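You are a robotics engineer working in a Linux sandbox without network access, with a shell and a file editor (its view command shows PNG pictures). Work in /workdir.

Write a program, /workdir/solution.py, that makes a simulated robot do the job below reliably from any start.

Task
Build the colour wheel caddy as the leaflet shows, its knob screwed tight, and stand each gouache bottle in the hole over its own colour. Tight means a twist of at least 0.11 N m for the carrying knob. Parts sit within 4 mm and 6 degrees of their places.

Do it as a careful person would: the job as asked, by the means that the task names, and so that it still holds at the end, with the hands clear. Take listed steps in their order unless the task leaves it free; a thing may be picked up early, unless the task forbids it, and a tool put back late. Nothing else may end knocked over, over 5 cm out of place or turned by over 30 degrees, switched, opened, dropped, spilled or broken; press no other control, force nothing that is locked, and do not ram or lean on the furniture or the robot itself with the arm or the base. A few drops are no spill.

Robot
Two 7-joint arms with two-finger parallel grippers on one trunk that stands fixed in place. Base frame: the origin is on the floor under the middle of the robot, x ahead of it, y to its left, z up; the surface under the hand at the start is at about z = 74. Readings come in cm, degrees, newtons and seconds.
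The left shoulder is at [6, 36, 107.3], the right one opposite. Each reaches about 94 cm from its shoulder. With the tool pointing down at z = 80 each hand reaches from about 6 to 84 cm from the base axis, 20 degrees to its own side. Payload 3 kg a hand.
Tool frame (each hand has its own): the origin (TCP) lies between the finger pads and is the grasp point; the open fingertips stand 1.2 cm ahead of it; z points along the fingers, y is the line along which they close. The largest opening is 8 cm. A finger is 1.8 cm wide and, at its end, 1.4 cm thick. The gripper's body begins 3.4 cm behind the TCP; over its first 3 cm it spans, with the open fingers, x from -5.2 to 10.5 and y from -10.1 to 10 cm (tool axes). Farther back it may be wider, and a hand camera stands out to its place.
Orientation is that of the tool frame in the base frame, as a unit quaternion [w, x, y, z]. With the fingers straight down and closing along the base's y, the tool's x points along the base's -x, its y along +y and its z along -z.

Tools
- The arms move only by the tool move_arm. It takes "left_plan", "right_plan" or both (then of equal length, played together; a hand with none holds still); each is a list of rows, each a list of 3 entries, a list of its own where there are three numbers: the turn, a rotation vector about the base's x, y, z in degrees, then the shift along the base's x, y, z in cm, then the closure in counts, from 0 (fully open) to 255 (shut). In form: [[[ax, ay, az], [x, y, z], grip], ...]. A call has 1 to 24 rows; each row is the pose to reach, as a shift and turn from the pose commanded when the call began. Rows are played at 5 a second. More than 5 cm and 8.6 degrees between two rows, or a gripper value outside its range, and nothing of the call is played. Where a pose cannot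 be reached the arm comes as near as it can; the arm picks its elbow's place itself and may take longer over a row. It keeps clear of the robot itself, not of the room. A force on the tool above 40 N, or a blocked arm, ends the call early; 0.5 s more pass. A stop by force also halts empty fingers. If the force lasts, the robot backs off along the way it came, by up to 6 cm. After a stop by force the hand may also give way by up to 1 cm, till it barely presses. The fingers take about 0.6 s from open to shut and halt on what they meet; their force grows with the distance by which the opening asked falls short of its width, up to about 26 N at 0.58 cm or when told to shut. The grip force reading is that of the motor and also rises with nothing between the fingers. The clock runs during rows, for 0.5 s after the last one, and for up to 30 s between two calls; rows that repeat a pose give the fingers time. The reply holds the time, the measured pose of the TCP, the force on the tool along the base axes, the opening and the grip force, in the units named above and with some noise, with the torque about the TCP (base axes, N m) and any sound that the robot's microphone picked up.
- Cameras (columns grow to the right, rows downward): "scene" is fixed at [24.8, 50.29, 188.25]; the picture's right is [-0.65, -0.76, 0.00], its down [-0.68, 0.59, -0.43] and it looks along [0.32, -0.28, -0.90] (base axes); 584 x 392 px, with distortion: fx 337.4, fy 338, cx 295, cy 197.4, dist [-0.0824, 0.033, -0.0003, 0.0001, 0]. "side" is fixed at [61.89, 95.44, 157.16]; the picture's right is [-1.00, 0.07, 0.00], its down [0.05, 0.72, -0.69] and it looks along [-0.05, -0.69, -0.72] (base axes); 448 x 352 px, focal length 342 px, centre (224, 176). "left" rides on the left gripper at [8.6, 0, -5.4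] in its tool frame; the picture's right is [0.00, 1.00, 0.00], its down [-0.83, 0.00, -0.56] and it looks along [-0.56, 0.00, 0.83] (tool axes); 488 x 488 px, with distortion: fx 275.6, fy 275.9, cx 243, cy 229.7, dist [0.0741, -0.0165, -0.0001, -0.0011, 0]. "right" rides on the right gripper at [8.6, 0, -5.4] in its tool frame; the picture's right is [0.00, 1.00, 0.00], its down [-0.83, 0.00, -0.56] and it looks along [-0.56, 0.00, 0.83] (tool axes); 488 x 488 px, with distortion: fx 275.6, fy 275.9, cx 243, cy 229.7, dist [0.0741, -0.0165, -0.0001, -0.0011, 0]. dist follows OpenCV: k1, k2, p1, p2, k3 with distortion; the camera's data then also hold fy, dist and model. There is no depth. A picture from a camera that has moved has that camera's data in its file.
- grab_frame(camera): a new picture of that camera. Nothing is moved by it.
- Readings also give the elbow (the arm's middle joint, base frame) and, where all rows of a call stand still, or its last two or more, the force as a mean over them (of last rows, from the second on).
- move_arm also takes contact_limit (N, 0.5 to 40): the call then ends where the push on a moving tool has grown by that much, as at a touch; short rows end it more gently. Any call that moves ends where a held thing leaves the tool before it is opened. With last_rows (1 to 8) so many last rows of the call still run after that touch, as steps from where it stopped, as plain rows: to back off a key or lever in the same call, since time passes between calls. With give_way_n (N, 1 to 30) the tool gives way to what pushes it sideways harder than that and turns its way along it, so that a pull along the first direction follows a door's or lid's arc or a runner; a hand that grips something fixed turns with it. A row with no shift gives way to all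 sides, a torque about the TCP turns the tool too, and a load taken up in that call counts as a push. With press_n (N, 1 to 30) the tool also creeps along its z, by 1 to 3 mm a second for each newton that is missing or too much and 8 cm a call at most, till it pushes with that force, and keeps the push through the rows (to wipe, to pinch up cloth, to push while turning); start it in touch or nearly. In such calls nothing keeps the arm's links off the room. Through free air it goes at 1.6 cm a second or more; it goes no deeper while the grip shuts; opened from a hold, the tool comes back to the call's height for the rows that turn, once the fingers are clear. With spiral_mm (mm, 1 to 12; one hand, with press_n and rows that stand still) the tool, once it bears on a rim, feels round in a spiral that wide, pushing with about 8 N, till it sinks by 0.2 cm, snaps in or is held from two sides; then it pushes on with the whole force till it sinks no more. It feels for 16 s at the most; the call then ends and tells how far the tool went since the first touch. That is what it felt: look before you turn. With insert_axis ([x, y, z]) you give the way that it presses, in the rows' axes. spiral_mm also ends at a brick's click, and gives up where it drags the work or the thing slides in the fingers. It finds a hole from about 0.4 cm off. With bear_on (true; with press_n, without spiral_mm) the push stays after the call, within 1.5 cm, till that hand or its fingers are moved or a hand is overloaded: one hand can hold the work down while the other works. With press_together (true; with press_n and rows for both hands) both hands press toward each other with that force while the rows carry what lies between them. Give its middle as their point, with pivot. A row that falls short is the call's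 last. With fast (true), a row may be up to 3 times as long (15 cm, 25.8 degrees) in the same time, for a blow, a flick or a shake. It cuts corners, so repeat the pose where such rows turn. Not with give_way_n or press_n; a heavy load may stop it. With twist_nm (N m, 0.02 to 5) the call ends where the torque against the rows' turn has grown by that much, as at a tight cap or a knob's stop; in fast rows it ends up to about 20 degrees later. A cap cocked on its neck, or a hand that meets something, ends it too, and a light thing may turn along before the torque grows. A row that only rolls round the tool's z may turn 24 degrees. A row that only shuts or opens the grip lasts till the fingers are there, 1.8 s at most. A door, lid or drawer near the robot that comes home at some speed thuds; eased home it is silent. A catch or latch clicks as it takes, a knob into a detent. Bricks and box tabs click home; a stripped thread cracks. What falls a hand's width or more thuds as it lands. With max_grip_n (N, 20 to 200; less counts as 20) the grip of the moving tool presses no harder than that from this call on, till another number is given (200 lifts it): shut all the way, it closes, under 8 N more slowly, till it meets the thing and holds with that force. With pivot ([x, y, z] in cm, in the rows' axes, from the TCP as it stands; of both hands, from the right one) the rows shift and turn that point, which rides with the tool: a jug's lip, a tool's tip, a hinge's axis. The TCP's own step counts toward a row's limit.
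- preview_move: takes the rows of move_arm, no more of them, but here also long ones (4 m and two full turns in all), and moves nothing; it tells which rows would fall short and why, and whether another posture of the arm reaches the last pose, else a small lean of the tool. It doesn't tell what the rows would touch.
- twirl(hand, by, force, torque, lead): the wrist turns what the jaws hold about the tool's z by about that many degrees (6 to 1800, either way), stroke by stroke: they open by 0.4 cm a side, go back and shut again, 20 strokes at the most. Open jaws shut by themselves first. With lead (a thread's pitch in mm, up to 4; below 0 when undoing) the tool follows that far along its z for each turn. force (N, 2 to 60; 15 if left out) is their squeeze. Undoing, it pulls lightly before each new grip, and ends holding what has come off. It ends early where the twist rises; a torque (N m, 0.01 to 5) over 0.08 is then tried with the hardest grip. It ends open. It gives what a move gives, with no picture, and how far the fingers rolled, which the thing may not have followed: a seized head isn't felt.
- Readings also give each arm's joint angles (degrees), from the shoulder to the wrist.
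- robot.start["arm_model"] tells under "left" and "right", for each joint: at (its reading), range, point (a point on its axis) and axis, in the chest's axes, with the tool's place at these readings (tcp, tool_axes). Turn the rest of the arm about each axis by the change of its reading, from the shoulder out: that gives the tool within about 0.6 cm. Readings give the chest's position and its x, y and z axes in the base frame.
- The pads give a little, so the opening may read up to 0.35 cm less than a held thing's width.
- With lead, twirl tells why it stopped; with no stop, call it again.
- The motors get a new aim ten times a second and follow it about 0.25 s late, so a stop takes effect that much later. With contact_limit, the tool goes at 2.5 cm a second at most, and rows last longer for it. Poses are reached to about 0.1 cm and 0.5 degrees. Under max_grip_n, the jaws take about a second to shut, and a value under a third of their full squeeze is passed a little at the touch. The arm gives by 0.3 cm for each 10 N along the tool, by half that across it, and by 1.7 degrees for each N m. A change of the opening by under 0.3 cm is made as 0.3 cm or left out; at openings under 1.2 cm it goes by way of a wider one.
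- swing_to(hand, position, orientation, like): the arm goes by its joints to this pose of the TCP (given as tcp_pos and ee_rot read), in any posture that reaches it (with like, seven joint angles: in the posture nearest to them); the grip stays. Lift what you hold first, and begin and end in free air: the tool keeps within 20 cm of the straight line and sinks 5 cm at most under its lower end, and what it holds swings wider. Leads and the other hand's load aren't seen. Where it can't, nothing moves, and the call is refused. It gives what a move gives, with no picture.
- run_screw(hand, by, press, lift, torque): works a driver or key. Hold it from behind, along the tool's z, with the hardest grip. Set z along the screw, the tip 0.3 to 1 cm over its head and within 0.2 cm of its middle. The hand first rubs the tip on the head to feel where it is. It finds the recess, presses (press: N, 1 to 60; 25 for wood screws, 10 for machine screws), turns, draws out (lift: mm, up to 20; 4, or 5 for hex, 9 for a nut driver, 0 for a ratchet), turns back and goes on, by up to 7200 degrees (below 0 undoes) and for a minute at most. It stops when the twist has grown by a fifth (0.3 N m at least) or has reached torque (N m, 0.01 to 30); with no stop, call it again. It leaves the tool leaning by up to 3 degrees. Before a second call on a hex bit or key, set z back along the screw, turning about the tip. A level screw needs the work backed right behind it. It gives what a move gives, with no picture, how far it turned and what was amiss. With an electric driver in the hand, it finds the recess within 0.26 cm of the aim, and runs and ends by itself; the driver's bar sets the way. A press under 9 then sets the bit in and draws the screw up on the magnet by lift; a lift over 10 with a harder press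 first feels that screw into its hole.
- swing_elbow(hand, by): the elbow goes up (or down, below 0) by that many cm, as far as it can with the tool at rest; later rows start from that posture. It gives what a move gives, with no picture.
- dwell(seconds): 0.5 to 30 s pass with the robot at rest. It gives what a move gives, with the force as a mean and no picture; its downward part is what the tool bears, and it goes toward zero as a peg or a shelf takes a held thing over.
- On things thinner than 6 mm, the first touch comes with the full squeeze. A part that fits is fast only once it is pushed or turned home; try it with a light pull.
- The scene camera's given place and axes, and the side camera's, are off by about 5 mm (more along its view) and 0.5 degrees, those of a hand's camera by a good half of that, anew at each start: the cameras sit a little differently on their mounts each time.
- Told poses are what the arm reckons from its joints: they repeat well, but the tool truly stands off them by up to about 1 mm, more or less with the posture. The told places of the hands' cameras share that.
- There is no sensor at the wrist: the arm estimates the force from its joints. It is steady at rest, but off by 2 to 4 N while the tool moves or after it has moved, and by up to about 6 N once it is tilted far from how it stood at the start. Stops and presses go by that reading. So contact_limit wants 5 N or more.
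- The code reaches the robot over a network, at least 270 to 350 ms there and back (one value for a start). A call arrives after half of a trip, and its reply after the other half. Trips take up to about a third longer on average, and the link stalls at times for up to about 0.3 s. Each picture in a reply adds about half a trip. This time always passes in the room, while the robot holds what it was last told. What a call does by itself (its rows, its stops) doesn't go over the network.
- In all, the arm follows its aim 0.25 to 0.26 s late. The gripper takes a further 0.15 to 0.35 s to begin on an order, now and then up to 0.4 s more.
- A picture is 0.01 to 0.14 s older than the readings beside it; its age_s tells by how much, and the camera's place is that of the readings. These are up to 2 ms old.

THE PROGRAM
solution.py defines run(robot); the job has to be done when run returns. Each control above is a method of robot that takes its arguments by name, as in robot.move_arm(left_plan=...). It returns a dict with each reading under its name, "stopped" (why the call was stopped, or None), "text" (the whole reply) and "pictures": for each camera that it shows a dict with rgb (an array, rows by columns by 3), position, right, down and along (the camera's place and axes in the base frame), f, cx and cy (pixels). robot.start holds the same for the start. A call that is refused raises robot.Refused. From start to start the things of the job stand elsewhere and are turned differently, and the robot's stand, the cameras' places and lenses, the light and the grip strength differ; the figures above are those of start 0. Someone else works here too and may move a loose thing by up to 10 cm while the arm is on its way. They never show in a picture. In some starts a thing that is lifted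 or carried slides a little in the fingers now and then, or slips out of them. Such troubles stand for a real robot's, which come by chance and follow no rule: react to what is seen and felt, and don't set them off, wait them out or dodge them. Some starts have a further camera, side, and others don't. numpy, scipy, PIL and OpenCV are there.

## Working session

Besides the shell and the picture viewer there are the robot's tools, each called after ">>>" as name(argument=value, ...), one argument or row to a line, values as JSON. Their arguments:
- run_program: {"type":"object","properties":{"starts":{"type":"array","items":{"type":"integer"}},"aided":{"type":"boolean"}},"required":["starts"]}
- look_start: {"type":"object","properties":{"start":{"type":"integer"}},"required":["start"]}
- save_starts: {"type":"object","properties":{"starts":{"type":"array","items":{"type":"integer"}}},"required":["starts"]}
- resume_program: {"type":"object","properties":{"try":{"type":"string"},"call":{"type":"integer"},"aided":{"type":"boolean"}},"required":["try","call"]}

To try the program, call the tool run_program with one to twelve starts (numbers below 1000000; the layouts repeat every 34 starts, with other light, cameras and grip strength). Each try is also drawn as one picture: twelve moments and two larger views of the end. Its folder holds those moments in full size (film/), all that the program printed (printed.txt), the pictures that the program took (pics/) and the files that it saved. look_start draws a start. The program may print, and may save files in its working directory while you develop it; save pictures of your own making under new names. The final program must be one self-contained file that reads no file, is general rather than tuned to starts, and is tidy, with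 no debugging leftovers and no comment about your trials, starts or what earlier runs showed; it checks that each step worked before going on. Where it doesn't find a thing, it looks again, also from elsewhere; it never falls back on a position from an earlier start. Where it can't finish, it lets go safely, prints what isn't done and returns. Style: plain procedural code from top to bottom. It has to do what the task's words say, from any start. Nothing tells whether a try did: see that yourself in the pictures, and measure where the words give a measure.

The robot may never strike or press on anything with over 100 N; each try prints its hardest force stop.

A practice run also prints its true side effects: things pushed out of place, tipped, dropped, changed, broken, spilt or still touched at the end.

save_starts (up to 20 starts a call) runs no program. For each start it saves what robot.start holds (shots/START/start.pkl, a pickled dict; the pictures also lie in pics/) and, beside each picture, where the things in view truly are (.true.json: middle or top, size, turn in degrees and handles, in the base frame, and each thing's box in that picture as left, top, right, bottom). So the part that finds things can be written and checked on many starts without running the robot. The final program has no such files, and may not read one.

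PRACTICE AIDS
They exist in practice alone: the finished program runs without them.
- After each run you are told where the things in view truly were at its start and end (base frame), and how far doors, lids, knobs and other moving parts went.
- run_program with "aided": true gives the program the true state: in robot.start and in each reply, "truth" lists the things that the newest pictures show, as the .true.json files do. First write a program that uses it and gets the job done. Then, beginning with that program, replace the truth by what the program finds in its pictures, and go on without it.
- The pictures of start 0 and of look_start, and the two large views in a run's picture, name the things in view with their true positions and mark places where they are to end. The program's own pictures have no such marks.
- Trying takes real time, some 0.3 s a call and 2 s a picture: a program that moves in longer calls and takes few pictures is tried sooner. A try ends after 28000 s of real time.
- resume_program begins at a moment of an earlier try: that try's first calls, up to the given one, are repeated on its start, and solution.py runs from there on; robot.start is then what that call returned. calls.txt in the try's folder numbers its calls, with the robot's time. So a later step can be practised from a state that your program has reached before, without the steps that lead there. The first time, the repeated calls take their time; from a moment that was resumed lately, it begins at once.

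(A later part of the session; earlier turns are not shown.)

```bash
cd /workdir && cat src/a_head.py && cat src/d_arm.py
```

```text
"""Build the colour wheel caddy and stand each gouache bottle over its own colour.

Lengths are in cm and angles in degrees. A thing is a dict with its kind, its
origin "c" and its axes "R" (z runs along its own upright axis).
"""
from functools import partial

import cv2
import numpy as np
from scipy.optimize import linear_sum_assignment
from scipy.spatial.transform import Rotation

UP = np.array([0.0, 0.0, 1.0])
HANDS = ("left", "right")
SIDE = {"left": 1, "right": -1}
TOOL_DOWN = np.diag([-1.0, 1.0, -1.0])
STRAIGHT_ELBOW, LINK_RADIUS, RELEASE_SLACK, SNUG, ROLLING_WIDTH = 38, 6.2, 0.9, 0.5, 1.8
CAMERA_AT = np.array([8.6, 0.0, -5.4])
CAMERA_AXES = np.array([[0, 1, 0], [-0.8281, 0, -0.5607], [-0.5607, 0, 0.8281]])

# The hues of the base's sectors, anticlockwise from above, and the leaflet's steps.
HUE = {"red": 3, "orange": 24, "yellow": 50, "green": 117, "teal": 185, "blue": 228, "purple": 263, "pink": 326}
PILLARS = ("pillar 1", "pillar 2", "pillar 3", "pillar 4")
STEPS = (PILLARS, ("plate",), ("knob",), ("green", "yellow", "orange", "red"), ("pink", "purple", "blue", "teal"))
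SLOTS = sum(STEPS, ())
ROD_GRIP, KNOB_GRIP, KNOB_TWIST, EASY_REACH, AWKWARD, MISHAP_LIMIT = 6.5, 5.2, 0.3, 73.5, 11, 30
MISHAP_LIMIT = 9  #D

# Nominal sizes; one common scale is measured on the base.
BASE_APOTHEM, PLATE_APOTHEM = 10.5, 9.1
BOTTLE_RING, PIN_RING, PLATE_HOLE = 6.774, 3.39, 1.67
BASE_THICK, PLATE_THICK, BOARD_THICK = 2.2, 0.6, 0.6
POCKET_DEPTH, PEG, PILLAR_BODY, BOSS = 0.87, 0.8, 4.0, 1.6
BOARD_HALF, LEAFLET_HALF, LEAFLET_TALL, LEAFLET_LEAN, DESK_HEIGHT = (17.0, 40.0), 21.0, 29.7, 22.5, 74.0
HOLDERS_AT, HOLDERS_HALF = np.array([-12.35, 26.2, 0]), np.array([1.7, 9.9, 1.25])
# Each kind as a stack of cylinders (from, to, radius) along its z, and the rims (z, radius) that show.
STACK = {"pillar": [(0, 0.8, 0.36), (0.8, 4.8, 0.75), (4.8, 5.6, 0.36)],
         "bottle": [(0, 7.2, 1.58), (7.2, 10.0, 1.27)],
         "knob": [(0, 3.95, 1.07), (3.95, 6.15, 1.72), (6.15, 6.5, 1.3)],
         "plate": [(-0.6, 0, 9.5), (0, 1.6, 1.59)],
         "base": [(-2.2, 0, 11.0), (0, 7.4, 0.36)],
         "board": [], "leaflet": []}
RIMS = {"pillar": [(0, 0.3), (0.8, 0.75), (4.8, 0.75), (5.6, 0.3)],
        "bottle": [(0.05, 1.58), (1.1, 1.58), (4.25, 1.58), (7.6, 1.27), (10.0, 1.27), (10.0, 0.89)],
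        "knob": [(0, 1.07), (6.5, 1.3)]}

# The part of the desk that is searched, as a grid.
CELL = 0.2
GRID = np.stack(np.meshgrid(np.arange(22, 112, CELL), np.arange(-78, 76, CELL), [0.0], indexing="ij"), -1)[:, :, 0]

state = {}


# ---------------------------------------------------------------- geometry

def norm(v):
    return np.linalg.norm(v, axis=-1)


def unit(v):
    v = np.asarray(v, float)
    return v / np.maximum(norm(v), 1e-9)[..., None]


def flat(v):
    return np.asarray(v, float) * [1, 1, 0]


def polar(radius, angle):
    a = np.radians(angle)
    return np.stack([radius * np.cos(a), radius * np.sin(a), 0 * (radius * a)], -1)


def heading(v):
    return np.degrees(np.arctan2(v[..., 1], v[..., 0]))


def wrap(angle, period=360):
    return (angle + period / 2) % period - period / 2


def turn(vector):
    return Rotation.from_rotvec(np.radians(vector)).as_matrix()


def turn_vector(R):
    return np.degrees(Rotation.from_matrix(R).as_rotvec())


def angle_between(a, b):
    return np.degrees(np.arccos(np.clip((unit(a) * unit(b)).sum(-1), -1, 1)))


def turn_onto(a, b):
    """The shortest turn that takes direction a to direction b."""
    return turn(unit(np.cross(a, b)) * angle_between(a, b))


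def tool_axes(yaw, pitch=0):
    """Fingers down; a positive pitch points them toward the hand camera's side."""
    return turn([0, 0, yaw]) @ turn([0, pitch, 0]) @ TOOL_DOWN


def make(kind, c, R=None, **more):
    return dict(kind=kind, c=np.array(c, float), R=np.eye(3) if R is None else R, **more)


def point_on(thing, local):
    return thing["c"] + state["scale"] * np.asarray(local, float) @ thing["R"].T


def length(kind):
    return STACK[kind][-1][1]


def middle(thing):
    return point_on(thing, [0, 0, length(thing["kind"]) / 2 if thing["kind"] in RIMS else 0])


def lying(kind, centre, yaw, rise=0):
    R = turn([0, 0, yaw]) @ turn([0, 90 - rise, 0])
    return make(kind, centre - state["scale"] * length(kind) / 2 * R[:, 2], R)


def tilt(thing):
    return angle_between(thing["R"][:, 2], UP)


def cylinders(thing):
    """A thing as cylinders (foot, axis, height, radius, middles of the holes that one can see through)."""
    s, kind = state["scale"], thing["kind"]
    holes = point_on(thing, polar(BOTTLE_RING, np.arange(8) * 45.0)) if kind == "plate" else ()
    return [(point_on(thing, [0, 0, a]), thing["R"][:, 2], (b - a) * s, r * s, holes if a < 0 else ()) for a, b, r in STACK[kind]]


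def solids_of(things, but=None):
    return [c for t in things if t is not but for c in cylinders(t)]


def cylinder_distance(points, foot, axis, height, radius):
    p = points - foot
    a = p @ axis
    out = np.sqrt(np.maximum((p * p).sum(-1) - a * a, 0)) - radius
    a = np.abs(a - height / 2) - height / 2
    return np.hypot(np.maximum(a, 0), np.maximum(out, 0)) + np.minimum(np.maximum(a, out), 0)


def box_distance(points, centre, R, half):
    d = np.abs((points - centre) @ R) - half
    return norm(np.maximum(d, 0)) + np.minimum(d.max(-1), 0)


def hidden(points, eye, solids, slack):
    """Which points lie behind one of the cylinders, each shrunk by the slack."""
    out = np.zeros(len(points), bool)
    ray = eye - points
    for foot, axis, height, radius, holes in solids:
        p = points - foot
        a, da = p @ axis, ray @ axis + 1e-9
        t1, t2 = (slack - a) / da, (height - slack - a) / da
        lo, hi = np.maximum(np.minimum(t1, t2), 0), np.minimum(np.maximum(t1, t2), 1)
        p, d = p - a[:, None] * axis, ray - da[:, None] * axis
        t = np.clip(-(p * d).sum(1) / ((d * d).sum(1) + 1e-9), lo, hi)
        behind = (lo < hi) & (norm(p + t[:, None] * d) < radius - slack)
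        for hole in holes:
            gaps = [norm(np.cross(points + t[:, None] * ray - hole, axis)) for t in (lo, hi)]
            behind &= np.maximum(*gaps) > PLATE_HOLE * state["scale"] - 0.1
        out |= behind
    return out


# ---------------------------------------------------------------- the arms and the room around them

def forward(hand, q):
    """Tool places and axes, and the joints' points and axes, for a batch of joint angles."""
    model, chest = state["arms"][hand], state["chest"]
    R, shift, points, axes = np.tile(np.eye(3), (len(q), 1, 1)), np.zeros((len(q), 3)), [], []
    for j, (axis, point) in enumerate(zip(unit(model["axis"]), np.array(model["point"]))):
        points.append(R @ point + shift)
        axes.append(R @ axis)
        joint = turn((q[:, j] - model["at"][j])[:, None] * axis)
        shift = shift + np.einsum("nij,nj->ni", R, point - joint @ point)
        R = R @ joint
    return R @ model["tcp"] + shift + chest, R @ np.array(model["tool_axes"]).T, np.stack(points, 1) + chest, np.stack(axes, 1)


def shoulder(hand):
    return state["chest"] + state["arms"][hand]["point"][0]


def inverse(hand, P, R, seed=None):
    """Elbow-up joint angles for a batch of tool poses, and whether they reach them."""
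    limits = np.array(state["arms"][hand]["range"]) + [4, -4]
    limits[3, 0] = STRAIGHT_ELBOW
    if seed is None:
        bearing = heading(P - 21 * R[:, :, 2] - shoulder(hand))
        roll = SIDE[hand] * (heading(R[:, :, 1]) - 90 - bearing)
        seed = np.tile([0.0, 15, 0, 110, 0, 50, 0], (len(P), 1))
        seed[:, 0], seed[:, 6] = -SIDE[hand] * bearing, limits[6].mean() + wrap(roll - limits[6].mean())
    q = np.array(seed, float)
    for left in range(28, -1, -1):
        p, r, points, axes = forward(hand, q)
        miss = np.c_[P - p, 20 * np.radians(turn_vector(R @ r.transpose(0, 2, 1)))]
        J = np.concatenate([np.cross(axes, p[:, None] - points), 20 * axes], 2)
        solve = J @ np.linalg.inv(J.transpose(0, 2, 1) @ J + np.eye(6))
        drift = np.radians(q) * [0, 0, -0.5, 0, 0, 0, 0] * (left > 5)
        step = drift + np.einsum("nij,nj->ni", solve, miss - np.einsum("nji,nj->ni", J, drift))
        step /= np.maximum(1, np.abs(step).max(1, keepdims=True) / 0.4)
        q = np.clip(q + np.degrees(step), limits[:, 0], limits[:, 1])
    return q, norm(miss) < 0.1


def hand_points(width):
    """Points on the hand in the tool frame, with the room that each wants around it."""
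    fingers = [(x * wide, side * (width / 2 + y * thick), z) for side in (-1, 1) for x in (-1, 0, 1) for y in (0, 0.5, 1)
               for z, wide, thick in ((1.08, 0.9, 1.4), (0, 0.9, 1.5), (-1.1, 1, 1.9), (-2.3, 1.05, 2.3))]
    body = [(x, y, -3.6) for x in np.linspace(-2, 2, 5) for y in np.linspace(-10.2, 10.2, 21)]
    body += [(x * wide, y, z) for x in (-1, 1) for y in np.linspace(-10.2, 10.2, 9) for z, wide in ((-5.5, 2.6), (-8, 3), (-11, 3.3))]
    body += [(x, y, -3.9) for x in (-5.2, -4.1, -3, 3, 4, 5, 6, 7.1, 8.2, 9.3, 10.5) for y in (-1.7, -0.6, 0.6, 1.7)]
    body += [(x, y, z) for x in (-5.2, 10.5) for y in (-1.7, 1.7) for z in (-6, -8)]
    body += [p + z * UP for p in polar(5.4, np.arange(12) * 30.0) for z in (-11, -14, -17, -20, -23.5, -27, -30)]
    body += [(x, y, z) for x in (-2.5, 2.5) for y in (-9.5, 9.5) for z in (-13, -16.5)]
    return np.array(fingers + body, float), np.r_[np.full(len(fingers), 0.1), np.full(len(body), 0.45)]


def rim_points(thing):
    rims = [circle([0, 0, z], r, 8 + 2 * int(r))[0] for a, b, r in STACK[thing["kind"]] for z in (a, (a + b) / 2, b)]
    return point_on(thing, np.concatenate(rims))


def link_points(hand, q):
    """Middles of balls, LINK_RADIUS wide, that cover an arm from the elbow to the wrist; the forearm bulges toward the other arm."""
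    _, _, joints, axes = forward(hand, q)
    elbow, wrist, inward = joints[:, 3], joints[:, 4], -SIDE[hand] * axes[:, 5] * np.sign(state["arms"][hand]["axis"][5][1])
    shares = ((1, 0), (0.5, 0), (0.25, 0), (0, 0), (0.45, 4), (0.3, 6.5), (0.15, 7), (0, 7.5), (0, 4))
    return np.stack([wrist + share * (elbow - wrist) + bulge * inward for share, bulge in shares] + [joints[:, 6]], 1)


def solid_distance(points, solids):
    """From points to the nearest cylinder; far ones are skipped."""
    distance = np.full(points.shape[:-1], 9.0)
    lo, hi = points.reshape(-1, 3).min(0), points.reshape(-1, 3).max(0)
    for foot, axis, height, radius, _ in solids:
        centre, extent = foot + axis * height / 2, np.abs(axis) * height / 2 + radius * np.sqrt(np.maximum(1 - axis ** 2, 0)) + 9
        if (centre + extent > lo).all() and (centre - extent < hi).all():
            near = (np.abs(points - centre) < extent).all(-1)
            distance[near] = np.minimum(distance[near], cylinder_distance(points[near], foot, axis, height, radius))
    return distance


def room_distance(hand, points, things):
    """From points, grouped by pose, to the furniture, the robot's other parts and some things."""
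    other = HANDS[1 - HANDS.index(hand)]
    robot = [(flat(shoulder(h)), UP, shoulder(h)[2] + 10, 12, ()) for h in HANDS] + [(park_place(other) - 2 * UP, UP, 40, 13, ())]
    distance = solid_distance(points, solids_of(things) + robot)
    if "leaflet" not in state:
        return np.minimum(distance, points[..., 2] - state["desk"] - 12)
    board, scale = state["board"], state["scale"]
    local = (points - board["c"]) @ board["R"]
    back = (state["leaflet"]["c"] - board["c"]) @ board["R"][:, 0] + 19
    return np.min([distance, points[..., 2] - state["desk"], leaflet_distance(points) - 0.7,
                   box_distance(local, -UP, np.eye(3), [scale * BOARD_HALF[0], scale * BOARD_HALF[1], 1]),
                   box_distance(local, scale * HOLDERS_AT, np.eye(3), scale * HOLDERS_HALF),
                   local[..., 1] - state["desk ends"][0] - 1, state["desk ends"][1] + 6 - local[..., 1], back - local[..., 0]], axis=0)


def placed(P, R, points):
    return P[:, None] + np.einsum("nij,kj->nki", R, points)


def pose_costs(hand, P, R, width, things, rise=0, leeway=0):
    """How awkward each tool pose is; infinite where it collides or, up to a rise above it, is out of reach."""
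    points, room = hand_points(width)
    world, cost = placed(P, R, points), np.full(len(P), np.inf)
    clear = room_distance(hand, world, things) - room
    finger = room < 0.2
    ok = np.flatnonzero(clear.min(1) > -leeway)
    if not len(ok):
        return cost
    q, reached = inverse(hand, P[ok], R[ok])
    if rise:
        reached &= inverse(hand, P[ok] + rise * UP, R[ok], q)[1]
    limits = np.array(state["arms"][hand]["range"])
    links = room_distance(hand, link_points(hand, q), things).min(1) - LINK_RADIUS
    cloth = np.maximum(on_grid(state["cloth"], world[ok]) - world[ok, :, 2], 0)
    value = (3 * ramp(clear[ok][:, finger].min(1), 0.9, 0) ** 2 + 3 * ramp(clear[ok][:, ~finger].min(1), 2, 0) ** 2
             + 1.5 * cloth[:, finger].max(1) + 0.7 * cloth[:, ~finger].max(1)
             + 2 * ramp(q[:, 3], 65, STRAIGHT_ELBOW) ** 2 + np.abs(q[:, 4]) / 100 + np.abs(q[:, 6] - limits[6].mean()) / 400
             + 2 * ramp(np.minimum(q - limits[:, 0], limits[:, 1] - q).min(1), 25, 4) ** 2 + 3 * ramp(q[:, 0], 45, 75) + 3 * ramp(links, 2, 0) ** 2)
    cost[ok] = np.where(reached & (links > -leeway), value, np.inf)
    return cost


# ---------------------------------------------------------------- moving

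def command(name, **arguments):
    state["reading"] = getattr(state["robot"], name)(**arguments)
    note(name, {k: v for k, v in arguments.items() if k not in ("left_plan", "right_plan", "like", "orientation", "position")}, brief=1)  #D
    return state["reading"]


def pose(hand):
    w, x, y, z = state["reading"][hand + "_ee_rot"]
    return np.array(state["reading"][hand + "_tcp_pos"], float), Rotation.from_quat([x, y, z, w]).as_matrix()


def opening(hand):
    return state["reading"][hand + "_gripper_width"]


def move(hand, P, R=None, step=3.0, rest=0, ease=1, **options):
    """Go straight to a pose, slowing down if ease is above 1; tells why the move was stopped, if it was."""
    here, axes = pose(hand)
    shift, spin = P - here, np.zeros(3) if R is None else turn_vector(R @ axes.T)
    count = int(np.clip(np.ceil(ease * max(norm(shift) / step, norm(spin) / 7)), 1, 24 - rest))
    rows = [[list(spin * share), list(shift * share), state["grip"][hand]] for share in 1 - (np.arange(count)[::-1] / count) ** ease]
    reply = command("move_arm", **{hand + "_plan": rows + rows[-1:] * rest}, **options)
    if "leant on" in reply["text"] or "blocked" in (reply["stopped"] or ""):
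        back = unit(here - pose(hand)[0]) + 2 * UP
        command("move_arm", **{hand + "_plan": [[[0, 0, 0], list(back * share), state["grip"][hand]] for share in (0.5, 1)]})
        raise RuntimeError(f"the {hand} arm touched something")
    return reply["stopped"]


def free_move(hand, P, R=None, step=3.0):
    """A move that is meant to touch nothing."""
    for _ in range(2):
        stopped = move(hand, P, R, step)
        if stopped:
            raise RuntimeError(f"the {hand} hand was {stopped}")
        if norm(pose(hand)[0] - P) < 0.6:
            return
    raise RuntimeError(f"the {hand} hand did not get where it should")


def set_opening(hand, width):
    state["grip"][hand] = int(np.clip(255 * (1 - width / 8), 0, 255))
    move(hand, pose(hand)[0], rest=2)


def shut(hand):
    state["grip"][hand] = 255
    move(hand, pose(hand)[0], rest=4)


def all_things():
    return caddy() + state["loose"]


def path_room(hand, postures, points):
    """The least room on the way by the joints from posture to posture."""
    q = np.concatenate([np.linspace(a, b, 2 + int(np.abs(b - a).max() / 2.5)) for a, b in zip(postures, postures[1:])])
    P, R, _, _ = forward(hand, q)
    room = room_distance(hand, placed(P, R, points), all_things()).min(1)
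    return np.minimum(room, room_distance(hand, link_points(hand, q), all_things()).min(1) - LINK_RADIUS)


def swing(hand, start, end):
    """Go by the joints from one posture to another, in halves if the robot refuses the whole."""
    P, R, _, _ = forward(hand, end[None])
    x, y, z, w = Rotation.from_matrix(R[0]).as_quat()
    try:
        stopped = command("swing_to", hand=hand, position=list(P[0]), orientation=[w, x, y, z], like=list(end))["stopped"]
    except state["robot"].Refused:
        note("REFUSED", start.round(), end.round(), state["reading"][hand + "_joint angles"], count=1)  #D
        if np.abs(end - start).max() < 25:
            return free_move(hand, P[0], R[0])
        swing(hand, start, (start + end) / 2)
        return swing(hand, (start + end) / 2, end)
    if stopped:
        raise RuntimeError(f"the {hand} arm's swing was stopped ({stopped})")


def travel(hand, P, R):
    """Rise straight up, swing over everything to above a pose, and sink straight to it."""
    here, axes = pose(hand)
    points = hand_points(opening(hand))[0]
    if state["held"]:
        points = np.r_[points, rim_points(state["held"])]
    hang = [-(points @ r[2]).min() for r in (axes, R)]
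    middle_way = shoulder(hand) + polar(44, heading((here + P) / 2 - shoulder(hand)))
    now, best = np.array([state["reading"][hand + "_joint angles"]]), None
    for detour, level in [(d, z) for d in (0, 1) for z in (13.5, 17.5, 22, 27)]:
        places = [p + UP * max(0, state["desk"] + level + h - p[2]) for p, h in zip((here, P), hang)]
        turned = [axes, R]
        if detour:
            places.insert(1, flat(middle_way) + UP * (state["desk"] + level + max(hang) + 4))
            turned.insert(1, tool_axes(heading(R[:, 1]) - 90))
        q, reached = inverse(hand, np.array(places), np.array(turned))
        if places[0][2] > here[2] + 0.3:
            q[:1], reached[:1] = inverse(hand, places[0][None], axes[None], now)
        else:
            q[0], reached[0] = now[0], True
        if reached.all():
            room = path_room(hand, q, points)
            wanted = min(2.0, room[0] - 0.3, room[-1] - 0.3)
            if best is None or room.min() > best[0]:
                best = room.min(), places, q
            if room.min() > max(wanted, 0.5):
                best = room.min(), places, q
                break
    if best is None or best[0] < 0:
        raise RuntimeError(f"no clear way for the {hand} hand")
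    _, places, q = best
    note("travel", hand, P, "level", level, "detour", detour, "room %.1f" % best[0], "q", q[-1].round())  #D
    if places[0][2] > here[2] + 0.3:
        free_move(hand, places[0], axes, 4)
    for start, end in zip(q, q[1:]):
        swing(hand, start, end)
    if places[-1][2] > P[2] + 0.3:
        free_move(hand, P, R, 4)


def park_place(hand):
    return np.array([30, 38 * SIDE[hand], DESK_HEIGHT + 60])


def park(hand):
    if norm(pose(hand)[0] - park_place(hand)) > 2:
        travel(hand, park_place(hand), tool_axes(0))


def make_way_for(hand):
    park(HANDS[1 - HANDS.index(hand)])


def look(hand):
    picture = state["robot"].grab_frame(camera=hand)["pictures"][hand]
    note("look", hand, count=1)  #D
    return make_view(picture, hand, opening(hand))


def look_at(point, count, hands=HANDS, height=24.0):
    """Pictures of a place from several sides, taken by the hand that gets there best."""
    yaws, pitches = (a.ravel() for a in np.meshgrid(np.arange(0, 360, 30.0), [20, 10, 0, -12, -25, -40]))
    R = np.array([tool_axes(yaw, pitch) for yaw, pitch in zip(yaws, pitches)])
    eyes = flat(point) + (state["desk"] + height) * UP - polar((state["desk"] + height - point[2]) * np.tan(np.radians(20 - pitches)), yaws)
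    P = eyes - R @ CAMERA_AT
    costs = {h: pose_costs(h, P, R, 8, all_things()) + np.abs(pitches) / 30 for h in hands}
    hand = min(hands, key=lambda h: np.sort(np.minimum(costs[h], 20))[:12].sum() - 4 * (norm(pose(h)[0] - park_place(h)) > 2))
    traits, chosen = np.c_[eyes / 12, R[:, :, 0], 2.5 * R[:, :, 2]], []
    for _ in range(count):
        novelty = np.min([np.minimum(norm(traits - traits[k]), 2) for k in chosen] + [np.full(len(P), 2)], axis=0)
        merit = 2 * novelty - costs[hand]
        if np.isfinite(merit.max()):
            chosen.append(int(merit.argmax()))
    if chosen:
        make_way_for(hand)
        widen(hand)
    views = []
    for k in sorted(chosen, key=lambda k: wrap(yaws[k] - heading(point - shoulder(hand)) + 45 * SIDE[hand])):
        travel(hand, P[k], R[k])
        views.append(look(hand))
    return views


def widen(hand):
    if state["grip"][hand]:
        set_opening(hand, 8)
```

```bash
cd /workdir && cat src/e_stock.py
```

```text
# ---------------------------------------------------------------- what is where

def kind_of(slot):
    return "bottle" if slot in HUE else slot.split()[0]


def seat(slot):
    """The place of a part in the caddy."""
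    if slot in HUE:
        local = polar(BOTTLE_RING, 45 * list(HUE).index(slot)) - POCKET_DEPTH * UP
    elif slot in PILLARS:
        local = polar(PIN_RING, 45 + 90 * PILLARS.index(slot)) - PEG * UP
    else:
        local = (PILLAR_BODY + PLATE_THICK + BOSS * (slot == "knob")) * UP
    return make(kind_of(slot), point_on(state["base"], local), state["base"]["R"], slot=slot)


def caddy():
    return [state["base"]] + [seat(slot) for slot in state["built"]] if state["base"] else []


def others(thing):
    return [t for t in all_things() if t is not thing and t.get("slot", 0) != thing.get("slot", 1)]


def loose(kind):
    return [t for t in state["loose"] if t["kind"] == kind]


def lacking(kind):
    return sum(kind_of(slot) == kind for slot in SLOTS if slot not in state["built"]) - len(loose(kind))


def forget(thing):
    state["loose"] = [t for t in state["loose"] if t is not thing]


def is_there(thing, views, rest):
    """Whether the views bear out a fitted thing."""
    if thing["kind"] == "bottle" and tilt(thing) > 30:
        paint = max(mean_likeness(side_colours(thing, views, rest, *band), thing["paint"]) for band in ((0.3, 0.9), (4.6, 6.8)))
        return thing["score"] > 0.33 and paint > 0.4
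    if thing["kind"] == "pillar":
        return thing["score"] > 0.36 and solid_distance(middle(thing)[None], solids_of(rest))[0] > 0.3
    return thing["score"] > 0.42


def in_sight(thing, views):
    ends = point_on(thing, [[0, 0, 0.3], [0, 0, length(thing["kind"]) / 2], [0, 0, length(thing["kind"])]])
    solids = solids_of(others(thing))
    return [v for v in views if sees(v, ends, solids).sum() > 1 and norm(camera(v)[0] - ends[1]) < 48]


def laid_flat(thing):
    """A pillar or bottle that seems to lie on the ground, put exactly there."""
    centre, radius = middle(thing), state["scale"] * max(r for _, _, r in STACK[thing["kind"]])
    if thing["kind"] == "knob" or abs(tilt(thing) - 90) > 3 or abs(centre[2] - ground(centre) - radius) > 0.25:
        return thing
    R = turn_onto(thing["R"][:, 2], flat(thing["R"][:, 2]))
    return dict(thing, c=flat(centre) + (ground(centre) + radius) * UP + R @ (thing["c"] - centre), R=R @ thing["R"])


def follow(thing, views, slack=0.6):
    """Bring a loose thing's pose up to date; false if it is no longer there."""
    rest = others(thing)
    again = refine(thing, views, rest, slack)
    again = polish(again, views, rest) if len(views) > 2 or thing["kind"] == "bottle" and tilt(thing) < 8 else again
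    if not is_there(again, views, rest) and tilt(thing) > 30:
        across = unit(np.cross(thing["R"][:, 2], UP))
        seeds = [dict(thing, c=thing["c"] + k * across) for k in (-2.4, -1.2, 1.2, 2.4)]
        again = max((refine(seed, views, rest, 0.9) for seed in seeds), key=lambda t: t["score"])
    note("follow", thing["kind"], thing.get("paint"), middle(again), "moved", middle(again) - middle(thing), "tilt %.1f score %.2f" % (tilt(again), again["score"]), truth_error(again))  #D
    if is_there(again, views, rest):
        thing.update(laid_flat(again))
    return is_there(again, views, rest)


def name_bottles():
    """Give each loose bottle one of the paints that are still to be placed."""
    bottles, paints = loose("bottle"), [p for p in HUE if p not in state["built"]]
    misfit = np.array([[wrap(b["hue"] - HUE[p]) ** 2 for p in paints] for b in bottles]).reshape(len(bottles), len(paints))
    named = {i: paints[k] for i, k in zip(*linear_sum_assignment(misfit)) if misfit[i, k] < 26 ** 2}
    for i, bottle in enumerate(bottles):
        bottle["paint"] = named.get(i)
        if i not in named:
            forget(bottle)


def add_bottles(bottles, views):
    for bottle in bottles:
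        state["loose"].append(dict(bottle, hue=bottle_hue(bottle, views, all_things())))
    name_bottles()


def caddy_floor():
    """The top of what is built, as a floor that a dropped part may lie on."""
    top = seat("plate") if "plate" in state["built"] else state["base"]
    return np.where(norm(flat(GRID - top["c"])) < BASE_APOTHEM, top["c"][2], np.inf)


def find_lacking(views, floors):
    for floor in floors:
        if lacking("plate"):
            state["loose"] += find_plate(views, all_things(), floor)
        if lacking("bottle"):
            add_bottles(find_standing_bottles(views, all_things(), floor), views)
        for paint in HUE:
            known = [b["paint"] for b in loose("bottle")] + state["built"]
            alike = ("red", "orange") if paint in ("red", "orange") else (paint,)
            if any(p not in known for p in alike):
                add_bottles(find_lying_bottle(views, all_things(), floor, paint), views)
        if lacking("knob"):
            state["loose"] += find_knob(views, all_things(), floor)
    if lacking("pillar"):
        found = sorted((p for floor in floors for p in find_pillars(views, all_things(), floor)), key=lambda p: -p["score"])
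        note("pillar scores", [(middle(p)[:2].round(), round(tilt(p)), round(p["score"], 2)) for p in found[:7]])  #D
        found = [p for p in found if p["score"] > 0.48 - 0.04 * state["surveys"] and is_there(p, views, all_things())
                 and all(norm(middle(p) - place) > 1 for place in state["no pillar"])]
        state["loose"] += found[:lacking("pillar")]


def take_stock(views, dropped=False):
    """Check the known loose things against the views, and search the views for those that lack."""
    for thing in list(state["loose"]):
        if len(in_sight(thing, views)) > 1 and not follow(thing, views):
            forget(thing)
    if dropped and views:
        find_in_seats(views)
    if views:
        find_lacking(views, [desk_floor()] + [caddy_floor()] * dropped)
    for thing in state["loose"]:  #D
        note("stock", thing["kind"], thing.get("paint"), "%.0f" % (thing.get("hue") or 0), middle(thing), "tilt %.0f score %.2f" % (tilt(thing), thing["score"]), truth_error(thing))  #D


def sweep(hand, places, yaw, pitch):
    """Pictures from those of some places over the desk that the hand can get to."""
    R = tool_axes(yaw, pitch)
    P = np.array([[x, y, state["desk"] + 29] for x, y in places], float)
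    views, fine = [], np.isfinite(pose_costs(hand, P, np.tile(R, (len(P), 1, 1)), 8, all_things()))
    make_way_for(hand)
    widen(hand)
    for place in P[fine]:
        travel(hand, place, R)
        views.append(look(hand))
    return views


def survey(turned=0):
    """Pictures of the whole desk, taken along the board; each round looks from other places."""
    board, views = state["board"], []
    shift = (0, 7, -6)[turned % 3]
    for hand in HANDS:
        columns = [c for c in np.arange(-52, 53, 17) + shift if (point_on(board, [0, c, 0])[1] > 2) == (hand == "left")]
        rows = [(v + shift / 2, u) for k, u in enumerate(columns) for v in (-27, -9, 8)[::1 - 2 * (k % 2)]]
        places = [(board["c"] + board["R"] @ [v, u, 0])[:2] for v, u in rows]
        if places:
            views += sweep(hand, places, (0, -25, 25)[turned % 3] * SIDE[hand], 5)
    return views


def set_up():
    """Find the base and the furniture, calibrate both hand cameras and take stock of the parts."""
    views = sweep("left", [(46, 42), (66, 42), (66, 18), (48, 10)], 0, 10)
    views += sweep("right", [(48, -10), (66, -6), (66, -30), (46, -30)], 0, 10)
    base = find_base(views)
    if not base:
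        views += sweep("right", [(58, -18), (56, 4)], 25, 0) + sweep("left", [(56, 30), (58, 6)], -25, 0)
        base = find_base(views)
    if not base:
        raise RuntimeError("the base was not found")
    for hand in HANDS:
        state["base"] = base
        own = [v for v in views if v["hand"] == hand] + look_at(base["c"], 5, [hand], 26)
        base = calibrate(hand, own, base, hand == HANDS[0])
        note("calibrated", hand, base["c"], "score %.2f" % base["score"], state["eye"][hand], state["scale"], truth_error(base))  #D
        if base["score"] < 0.7:
            raise RuntimeError("the base could not be measured")
    state["base"], state["desk"] = base, base["c"][2] - BASE_THICK * state["scale"] - BOARD_THICK
    find_furniture(views)
    views += survey()
    find_furniture(views)
    take_stock(views)
    find_cloth(views, all_things())
    dump("survey", views)  #D
    while state["surveys"] < 2 and any(lacking(kind_of(slot)) for slot in SLOTS):
        state["surveys"] += 1
        views += survey(state["surveys"])
        take_stock(views)


def search():
    """Look all over the desk, from new places each time, for a thing that has gone missing."""
    state["surveys"] += 1
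    take_stock(survey(state["surveys"]), dropped=True)


def measure_caddy(views, carried=()):
    """Bring the poses of the base and of the plate on it up to date; false if they are not where they were."""
    base, reaches = state["base"], (12, 8, 5, 3, 2, 2)
    if "plate" in state["built"]:
        plate = seat("plate")
        found = fit(plate, views, [0.5, 0.5, 0.15], [0, 0, 4], reaches, solids_of(others(plate) + list(carried)))
        note("plate", found["c"] - plate["c"], "%.2f" % wrap(heading(found["R"][:, 0]) - heading(plate["R"][:, 0])), "score %.2f" % found["score"], found["seen"])  #D
        if found["score"] < 0.55:
            return False
        seed = dict(base, c=base["c"] + found["c"] - plate["c"], R=found["R"])
        base = fit(seed, views, [0.1, 0.1, 0.03], [0, 0, 1], (4, 3, 2), solids_of(all_things()[1:] + list(carried)))
        base, state["plate"] = base if base["score"] > 0.6 else dict(seed, score=1), found
    else:
        base = fit(base, views, [0.5, 0.5, 0.15], [0, 0, 4], reaches, solids_of(all_things()[1:] + list(carried)))
    note("base", base["c"] - state["base"]["c"], "%.2f" % wrap(heading(base["R"][:, 0]) - heading(state["base"]["R"][:, 0])), "score %.2f" % base["score"], base["seen"], truth_error(base))  #D
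    if base["score"] > 0.6:
        state["base"] = base
    return base["score"] > 0.6


def fit_at_seat(slot, views):
    part = seat(slot)
    twist, solids = [3, 3, 3 * (slot == "plate")], solids_of(others(part))
    home = fit(part, views, [0.2, 0.2, 0.1], twist, (5, 3, 2, 2), solids)
    found = best_fit([dict(part, c=part["c"] + rise * UP) for rise in (0, 0.8, 1.6)], views, [0.2, 0.2, 0.4], twist, (7, 5, 3, 2, 2), solids)
    found = home if home["score"] > 0.9 * found["score"] else found
    note("seated?", slot, middle(found) - middle(part), "tilt %.1f score %.2f" % (tilt(found), found["score"]), found["seen"], truth_error(found))  #D
    return make(part["kind"], found["c"], found["R"], score=found["score"], seen=found["seen"])


def sits(thing, slot):
    off = middle(thing) - middle(seat(slot))
    return norm(flat(off)) < 0.36 and abs(off[2]) < (1.2 if slot == "knob" else 0.36) and tilt(thing) < 5


def check_seat(slot, views):
    """Whether the views show a part at its place; if not, it counts as loose again."""
    found = fit_at_seat(slot, views)
    if found["seen"] < 30 or found["score"] > 0.4 and sits(found, slot):
        return True
    note("NOT SEATED", slot)  #D
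    dump("unseated", views)  #D
    state["built"].remove(slot)
    if found["score"] > 0.5:
        state["loose"].append(dict(found, hue=HUE.get(slot)))
        name_bottles()
    return False


def find_in_seats(views):
    """Look for a dropped part in the caddy's open seats; one that fell home counts as built."""
    slots = next((step for step in STEPS[:3] if not set(step) <= set(state["built"])), HUE)
    for slot in [s for s in slots if s not in state["built"]]:
        found = fit_at_seat(slot, views)
        if not lacking(kind_of(slot)) or found["score"] < 0.55 or found["seen"] < 60:
            continue
        if slot in HUE:
            found["hue"] = bottle_hue(found, views, all_things())
        state["loose"].append(found)
        name_bottles()
        if slot != "knob" and found.get("paint", slot) == slot and sits(found, slot):
            forget(found)
            state["built"].append(slot)


def check_caddy():
    """Look the caddy over: find it again if it was moved, and check the parts that show."""
    views = look_at(state["base"]["c"] + 3 * UP, 3, height=29)
    if not measure_caddy(views):
        views += look_at(state["base"]["c"], 4, height=36)
        state["base"] = find_base(views) or state["base"]
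        if not measure_caddy(views) and "plate" in state["built"]:
            check_seat("plate", views)
        if not measure_caddy(views):
            raise RuntimeError("the caddy was not found again")
    fixed = PILLARS * ("plate" in state["built"]) + ("plate", "knob") * state["tight"]
    for slot in [s for s in state["built"] if s not in fixed]:
        check_seat(slot, views)
    return views
```

```bash
cd /workdir && sed -n 1,330p src/f_handle.py
```

```text
# ---------------------------------------------------------------- choosing a grip

def is_upright(thing):
    return tilt(thing) < 8


def grip_width(kind, height):
    radius = [r for a, b, r in STACK[kind] if a <= height][-1]
    return 2 * radius * state["scale"]


def grips(thing):
    """Ways to hold a thing, as (height on its axis, lean of the tool, how far the TCP stays back, slack)."""
    kind = thing["kind"]
    if kind == "plate":
        return [(1.25 + abs(lean) / 70, lean, 0, 1.6) for lean in (0, 8, -8, 15, -15)]
    if kind == "knob" and is_upright(thing):
        return [(KNOB_GRIP, 0, 0, slack) for slack in (1.8, 0.9)]
    if is_upright(thing):
        heights = {"pillar": (4.2, 4.5), "bottle": (9.0, 9.55)}[kind]
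        leans = (0, 10, -10, 20, -20, 30, -30, 42, -42) + (52, -52, 62, -62) * (kind == "bottle")
        return [(h, lean, 0, slack) for h in heights for lean in leans for slack in (1.8, 0.9)]
    if kind == "pillar":
        return [(h, side * lean, polar(1, lean) @ [0.9, 1.08, 0] + 0.22 - 0.75 * state["scale"], slack)
                for h in (2.8, 4.1, 4.6) for side in (1, -1) for slack in (2.0, 0.9) for lean in (44, 48, 55, 65, 69, 75, 90)]
    heights = (2.4, 5.1) if kind == "knob" else (1.3, 2.6) if thing.get("covered") else (1.3, 2.6, 5.9, 8.8)
    return [(h, side * lean, back, slack) for h in heights for side in (1, -1) for lean in (40, 52, 68, 75, 90, 105, 120, 132, 160)
            for back, slack in ((0.1, 2.0), (0.1, 0.9), (0.48, 2.0), (0.48, 0.9), (0.48, SNUG), (0.66, SNUG))]


def holds_on(thing):
    """Pairs of a grip and a spin about the thing's axis."""
    spins = np.arange(0, 360, 15) if abs(tilt(thing) - 90) > 20 else np.add.outer([0, 180], [0, 7, -7, 13, -13, 20, -20, 30, -30]).ravel()
    return [(grip, spin) for grip in grips(thing) for spin in spins]


def tool_poses(thing, holds):
    height, lean, back, _ = np.array([grip for grip, _ in holds], float).T
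    spin, none = np.array([spin for _, spin in holds], float), np.zeros(len(holds))
    R = turn(np.c_[none, none, spin]) @ turn(np.c_[none, lean, none]) @ TOOL_DOWN
    P = state["scale"] * height[:, None] * UP - back[:, None] * unit(flat(R[:, :, 2]))
    return thing["c"] + P @ thing["R"].T, thing["R"] @ R


def hold_costs(hand, thing, holds, things, rise=0):
    P, R = tool_poses(thing, holds)
    widths = np.array([grip_width(thing["kind"], grip[0]) + grip[3] for grip, _ in holds])
    cost = np.full(len(holds), np.inf)
    sensible = (R[:, 2, 2] < -0.2) & (np.abs(R[:, 2, 1]) < 0.55)
    for width in np.unique(widths[sensible]):
        k = sensible & (widths == width)
        cost[k] = pose_costs(hand, P[k], R[k], width, things, rise)
    for place, axes in thing.get("tried", ()):
        cost += 4 * np.exp(-(norm(P - middle(thing) - place) / 2) ** 2 - ((R - axes) ** 2).sum((1, 2)) / 0.2)
    blind = on_grid(state["cloth"], placed(P, R, np.outer([0.5, 0.8, 1.1], CAMERA_AT))).max(1) > state["desk"] + 1.5
    return cost + 6 * np.abs(R[:, 2, 1]) + (2 if is_upright(thing) else 6) * blind


def levelled(thing):
    """The same lying thing with its own y level."""
    axis = thing["R"][:, 2]
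    if thing["kind"] == "plate" or abs(axis[2]) > 0.99:
        return thing
    return dict(thing, R=turn([0, 0, heading(axis)]) @ turn([0, tilt(thing), 0]))


def end_for_end(thing):
    return dict(thing, c=point_on(thing, [0, 0, length(thing["kind"])]), R=thing["R"] @ turn([0, 180, 0]))


def grip_cost(kind, grip, upright):
    height, lean, back, slack = grip
    off_middle = abs(height - 0.55 * length(kind)) * abs(np.sin(np.radians(lean)))
    slant = 0.02 * abs(lean) if upright else 0.01 * abs(abs(lean) - 90)
    shallow = 0.5 * back + 3 * (back > 0.6 and kind != "pillar") + 0.5 * (height > length(kind) - 0.5)
    return 0.25 * off_middle + slant + shallow + 0.8 * (slack < 1) + 0.8 * (slack == SNUG)


def choose_grip(thing, goals, ignored, limit):
    """The best hand and hold that can both take a thing and bring it to one of the goals, or None."""
    rest = [t for t in others(thing) if not any(t is i for i in ignored)]
    strays = solids_of([t for t in rest if "slot" not in t and t["kind"] != "base"])
    goals = [goal for goal in goals if solid_distance(rim_points(goal), strays).min() > 0]
    period = 90 if thing["kind"] == "plate" else 15
    holds, best = holds_on(thing), None
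    senses = [thing, end_for_end(thing)] if thing["kind"] == "pillar" and not is_upright(thing) else [thing]
    for hand, sense in [(h, levelled(s)) for h in HANDS for s in senses]:
        if norm(flat(thing["c"] - shoulder(hand))) > 100:
            continue
        taking = hold_costs(hand, sense, holds, rest, 8) + [grip_cost(thing["kind"], grip, is_upright(thing)) for grip, _ in holds]
        options = {}
        for k in np.argsort(taking)[:np.isfinite(taking).sum()]:
            options.setdefault((holds[k][0][:3], holds[k][1] % period if period == 90 else 0), k)
        for goal in goals if options else []:
            leaving = [((*grip, RELEASE_SLACK), spin + more) for grip, spin in options for more in range(0, 360, period)]
            placing = hold_costs(hand, goal, leaving, rest, 14 if "slot" in goal else 8).reshape(len(options), -1).min(1)
            total = taking[list(options.values())] + placing + 0.4 * (norm(pose(hand)[0] - park_place(hand)) < 2)
            if total.min() < (best["cost"] if best else limit):
                best = dict(cost=total.min(), hand=hand, hold=holds[list(options.values())[total.argmin()]], sense=sense, goal=goal)
    return best


def free_spots(thing):
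    """Level places in front of the board where either hand can set a thing down and take it again."""
    points = np.array([[x, y, 0.0] for x in range(38, 57, 2) for y in range(-30, 31, 2)])
    floor = ground(points[:, None] + np.r_[polar(6, np.arange(12) * 30.0), [[0, 0, 0]]])
    points[:, 2] = floor[:, 0]
    room = np.min([cylinder_distance(points + UP, *solid[:4]) for solid in solids_of(others(thing))], axis=0)
    merit = np.where(np.ptp(floor, axis=1) == 0, np.minimum(room, 12.5) - 0.08 * norm(points[:, :2] - [46, 0]), -9)
    merit[norm(flat(points - middle(thing))) < 3] -= 3
    spots = []
    for k in np.argsort(-merit):
        if len(spots) < 3 and room[k] > 5.5 and merit[k] > 0 and all(norm(points[k] - s) > 9 for s in spots):
            spots.append(points[k])
    return spots


def laid_at(kind, spot, yaw):
    radius = {"pillar": 0.75, "bottle": 1.58, "knob": 1.58}[kind]
    return lying(kind, spot + radius * state["scale"] * UP, yaw, 9 * (kind == "knob"))


def plan_for(thing, ignored=(), slots=(), limit=np.inf):
    """The next move for a thing: into one of the slots if it can go there, else to stand or lie in the open."""
    kind, moves, upright = thing["kind"], thing.get("moves", 0), is_upright(thing)
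    plans = [choose_grip(thing, [seat(slot) for slot in slots], ignored, limit)] if slots and (upright or kind in ("plate", "pillar")) else []

    def cheapest():
        return min((p for p in plans if p), key=lambda p: p["cost"], default=None)

    def consider(goals, detour):
        if not cheapest() or cheapest()["cost"] > detour + 1.5:
            plan = choose_grip(thing, goals, ignored, limit)
            plans.append(plan and dict(plan, cost=plan["cost"] + detour))

    spots = free_spots(thing) if moves < 6 else []
    if kind != "plate":
        consider([make(kind, spot) for spot in spots], 4 + 4 * moves * upright)
    if kind != "plate" and not upright:
        consider([laid_at(kind, spot, yaw) for spot in spots[:1] for yaw in (0, 180)], 8 + 4 * moves)
    return cheapest()


# ---------------------------------------------------------------- taking and carrying

def in_tool(thing, P, R):
    return dict(thing, c=(thing["c"] - P) @ R, R=R.T @ thing["R"])


def in_room(thing, P, R):
    return dict(thing, c=P + R @ thing["c"], R=R @ thing["R"])


def check_surroundings(thing, views):
    """Follow the loose things next to one that is about to be taken."""
    for other in list(state["loose"]):
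        old = middle(other)
        if other is not thing and not other.get("faint") and norm(old - middle(thing)) < 20 and in_sight(other, views):
            if not follow(other, views) or norm(middle(other) - old) > 1:
                other["faint"], state["doubt"] = True, old
                raise RuntimeError(f"a {other['kind']} nearby may have moved")


def take(thing, plan):
    hand, hold = plan["hand"], plan["hold"]
    thing.update(c=plan["sense"]["c"], R=plan["sense"]["R"])
    width = grip_width(thing["kind"], hold[0][0])
    by_cloth = on_grid(state["cloth"], point_on(thing, hold[0][0] * UP) + polar(4.5, np.arange(12) * 30.0)).max() > state["desk"] + 0.1
    wide = width + (SNUG if by_cloth and not is_upright(thing) else hold[0][3])
    points, room = hand_points(wide)

    def aim(above=0.0):
        P, R = (a[0] for a in tool_poses(thing, [hold]))
        tips, way = P + points[room < 0.2] @ R.T, UP - R[2, 1] * R[:, 1]
        return P + (above + max((ground(tips) + 0.2 - tips[:, 2]).max(), 0)) * way / way[2], R

    def sight(slack):
        views.append(look(hand))
        gone = refine(thing, views[-1:], others(thing), slack)["score"] < 0.4 * thing["score"] * (len(views) > 1)
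        there = not gone and follow(thing, views, slack) or len(views) > 1 and thing.get("covered")
        if not there or norm(aim()[0] - planned) > 1.2:
            raise RuntimeError(f"the {thing['kind']} is not where it was")

    (planned, R), views = aim(), []
    thing["tried"] = [*thing.get("tried", ()), (planned - middle(thing), R)]
    over = max(rim_points(thing)[:, 2].max() + 2.2 - planned[2], 2.5)
    make_way_for(hand)
    widen(hand)
    travel(hand, aim(over)[0] + 6 * UP, R)
    sight(0.8)
    check_surroundings(thing, views)
    state["grip"][hand] = int(255 * (1 - wide / 8))
    free_move(hand, *aim(over), 1.6)
    sight(0.4)
    stopped = move(hand, *aim(), step=0.6, ease=2, contact_limit=9)
    if pose(hand)[0][2] - aim()[0][2] > 0.45:
        move(hand, *aim(over))
        raise RuntimeError(f"the fingers met something by the {thing['kind']} ({stopped})")
    views.append(look(hand))
    again = refine(thing, views, others(thing), 0.25)
    note("at grip", middle(again) - middle(thing), "%.2f" % again["score"], truth_error(again), "tcp err", pose(hand)[0] - aim()[0])  #D
    thing.update(laid_flat(again if again["score"] > 0.35 else thing))
    shut(hand)
    if not -0.45 < opening(hand) - width < 0.35:
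        set_opening(hand, max(wide, opening(hand) + RELEASE_SLACK))
        move(hand, *aim(over))
        raise RuntimeError(f"the grip on the {thing['kind']} missed")
    held = in_tool(thing, views[-1]["P"], views[-1]["R"])
    square = turn_onto(held["R"][:, 2], held["R"][:, 2] * [1, 0, 1])
    gripped = point_on(held, hold[0][0] * UP)
    state["held"] = dict(held, c=gripped * [1, 0, 1] + square @ (held["c"] - gripped), R=square @ held["R"], width=opening(hand),
                         hand=hand, tried=[], home=make(thing["kind"], thing["c"], thing["R"]))
    forget(thing)
    view = look(hand)
    state["as seen"] = fit_in_hand(fit_in_hand(state["held"], view), view), view


def lift(hand):
    """Raise what was taken; a lying bottle is first drawn out from under the cloth."""
    P, R = pose(hand)
    thing = in_room(state["held"], P, R)
    under = on_grid(state["cloth"], point_on(thing, np.arange(3, 11)[:, None] * UP)).max() > state["desk"] + 1.5
    if thing["kind"] == "bottle" and not is_upright(thing) and under:
        points = np.r_[hand_points(opening(hand))[0], rim_points(state["held"])]
        ways = [P + 1.2 * UP + np.linspace(0, 1, 9)[:, None] * (rise * UP - far * unit(flat(thing["R"][:, 2])))
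                for far, rise in ((8, 1), (8, 4), (6, 1), (6, 4), (4, 1), (4, 4), (2, 3))]
        for way in ways:
            if solid_distance(placed(way, np.tile(R, (9, 1, 1)), points), solids_of([t for t in all_things() if tilt(t) < 60])).min() > 0.6:
                free_move(hand, way[0], R, 0.6)
                free_move(hand, way[-1], R, 1)
                break
    free_move(hand, pose(hand)[0] + 2 * UP, R, 1)
    free_move(hand, pose(hand)[0] + 4 * UP, R, 2)


def is_held(hand):
    return bool(state["held"]) and opening(hand) > 0.4 * state["held"]["width"]


def fit_in_hand(seed, view, slack=1.0, reaches=(8, 5, 3, 2, 2)):
    return fit(seed, [dict(view, P=np.zeros(3), R=np.eye(3))], slack * np.array([0.25, 0.15, 0.25]), slack * np.array([1, 3, 1]), reaches)


def sameness(thing, view, old_view):
    """How alike two pictures are within the outline of a thing in the hand, up to 1."""
    mask = np.zeros(view["image"].shape[:2], np.uint8)
    for a, b, r in STACK[thing["kind"]][thing["kind"] == "plate":]:
        rims = point_on(thing, np.concatenate([circle([0, 0, z], r, 16)[0] for z in (a, b)]))
        cv2.fillConvexPoly(mask, cv2.convexHull(project(view, view["P"] + rims @ view["R"].T).astype(np.int32)), 1)
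    mask = cv2.erode(mask * (open_part(view) > 0), np.ones((9, 9))) > 0
    shades = [np.log(10 + v["image"]) for v in (view, old_view)]
    new, old = ((cv2.GaussianBlur(s, (0, 0), 1.2) - cv2.GaussianBlur(s, (0, 0), 2.4))[mask].ravel() for s in shades)
    return new @ old / (norm(new) * norm(old) + 1e-9)


def check_hold(hand):
    """Take a picture, and follow the held thing if it has slid in the fingers since the last one."""
    held, (before, old_view), view = state["held"], state["as seen"], look(hand)
    if not is_held(hand):
        raise RuntimeError(f"the {held['kind']} has slipped out of the fingers")

    def change(found):
        return norm(rim_points(found) - rim_points(before)).max()

    def gain(found):
        return fit_in_hand(found, view, 0.01, [2])["score"] - fit_in_hand(found, old_view, 0.01, [2])["score"]

    def better(found, slides, sides, swings):
        axis = before["R"][:, 2]
        fits = [fit_in_hand(dict(before, c=R @ (before["c"] + slide * axis + side * np.cross(axis, [0, 1, 0])), R=R @ before["R"]), view)
                for slide in slides for side in sides for R in turn(np.outer(swings, [0, 1, 0]))]
        fits = [fit_in_hand(t, view) for t in fits if t["score"] > 0.9 * found["score"] and gain(t) > enough]
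        return max((t for t in fits if t["score"] > max(1.12 * found["score"], 0.5)), key=lambda t: t["score"], default=found)

    note("hold", held["kind"], "same %.2f" % sameness(before, view, old_view), truth_error(in_room(held, view["P"], view["R"])))  #D
    if sameness(before, view, old_view) > 0.65:
        state["as seen"] = before, view
        return view
    enough = max(0.6 + 2 * gain(before), 0.1)
    found = better(fit_in_hand(fit_in_hand(before, view), view), np.arange(-2.4, 2.5, 0.4), [0], [0])
    if change(found) > 0.35 or found["score"] < 0.8 * before["score"]:
        found = better(found, np.arange(-2.1, 2.2, 0.7), [0, -0.5, 0.5], [0, -8, 8, -18, 18, -30, 30, -44, 44, -58, 58])
    note("hold", held["kind"], "SLID" * int(gain(found) > enough), "%.2f" % change(found), middle(found) - middle(before), "turn", turn_vector(found["R"] @ before["R"].T), "score %.2f/%.2f gain %.2f/%.2f" % (found["score"], before["score"], gain(found), gain(before)), truth_error(in_room(held, view["P"], view["R"])))  #D
    if gain(found) > enough:
        dump("hold", (view, held, before, found, old_view))  #D
        spin = found["R"] @ before["R"].T
        state["held"], state["as seen"] = dict(held, c=found["c"] + spin @ (held["c"] - before["c"]), R=spin @ held["R"]), (found, view)
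    return view


def tool_for(hand, goal, R):
    """The tool pose nearest to the axes R that brings the held thing to a goal."""
    held = state["held"]
    R = turn_onto(R @ held["R"][:, 2], goal["R"][:, 2]) @ R
    if held["kind"] == "plate":
        R = turn([0, 0, wrap(heading(goal["R"][:, 0]) - heading(R @ held["R"][:, 0]), 90)]) @ R
    P = goal["c"] - R @ held["c"]
    if not np.isfinite(pose_costs(hand, P[None] + 0.3 * UP, R[None], opening(hand), all_things(), leeway=0.3)[0]):
        raise RuntimeError(f"the {goal['kind']} has shifted too far in the fingers")
    return P, R


def release_costs(hand, goal):
    """The costs, places and axes of the tool poses that bring the held thing to a goal."""
    held = state["held"]
    R = np.array([goal["R"] @ turn([0, 0, spin]) @ held["R"].T for spin in range(0, 360, 90 if held["kind"] == "plate" else 5)])
    P = goal["c"] - R @ held["c"]
    cost = pose_costs(hand, P + 0.1 * UP, R, held["width"] + RELEASE_SLACK - 0.1, all_things(), 14 if "slot" in goal else 8)
    return cost + 6 * np.abs(R[:, 2, 1]), P, R


def choose_release(hand, goal):
    cost, P, R = release_costs(hand, goal)
    if not np.isfinite(cost.min()):
        raise RuntimeError(f"no way to set the {goal['kind']} down as it is held")
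    note("release cost %.2f" % cost.min())  #D
    return P[cost.argmin()], R[cost.argmin()]


def let_go(hand, rise):
    state["held"] = None
    set_opening(hand, opening(hand) + 0.1 + RELEASE_SLACK)
    free_move(hand, pose(hand)[0] + 2.5 * UP, None, 0.9)
    free_move(hand, pose(hand)[0] + (rise - 2.5) * UP)


def press_down(hand, P, R):
    """Lower the tool toward a pose and a little past it, until what it holds bears on something."""
    for _ in range(5):
```

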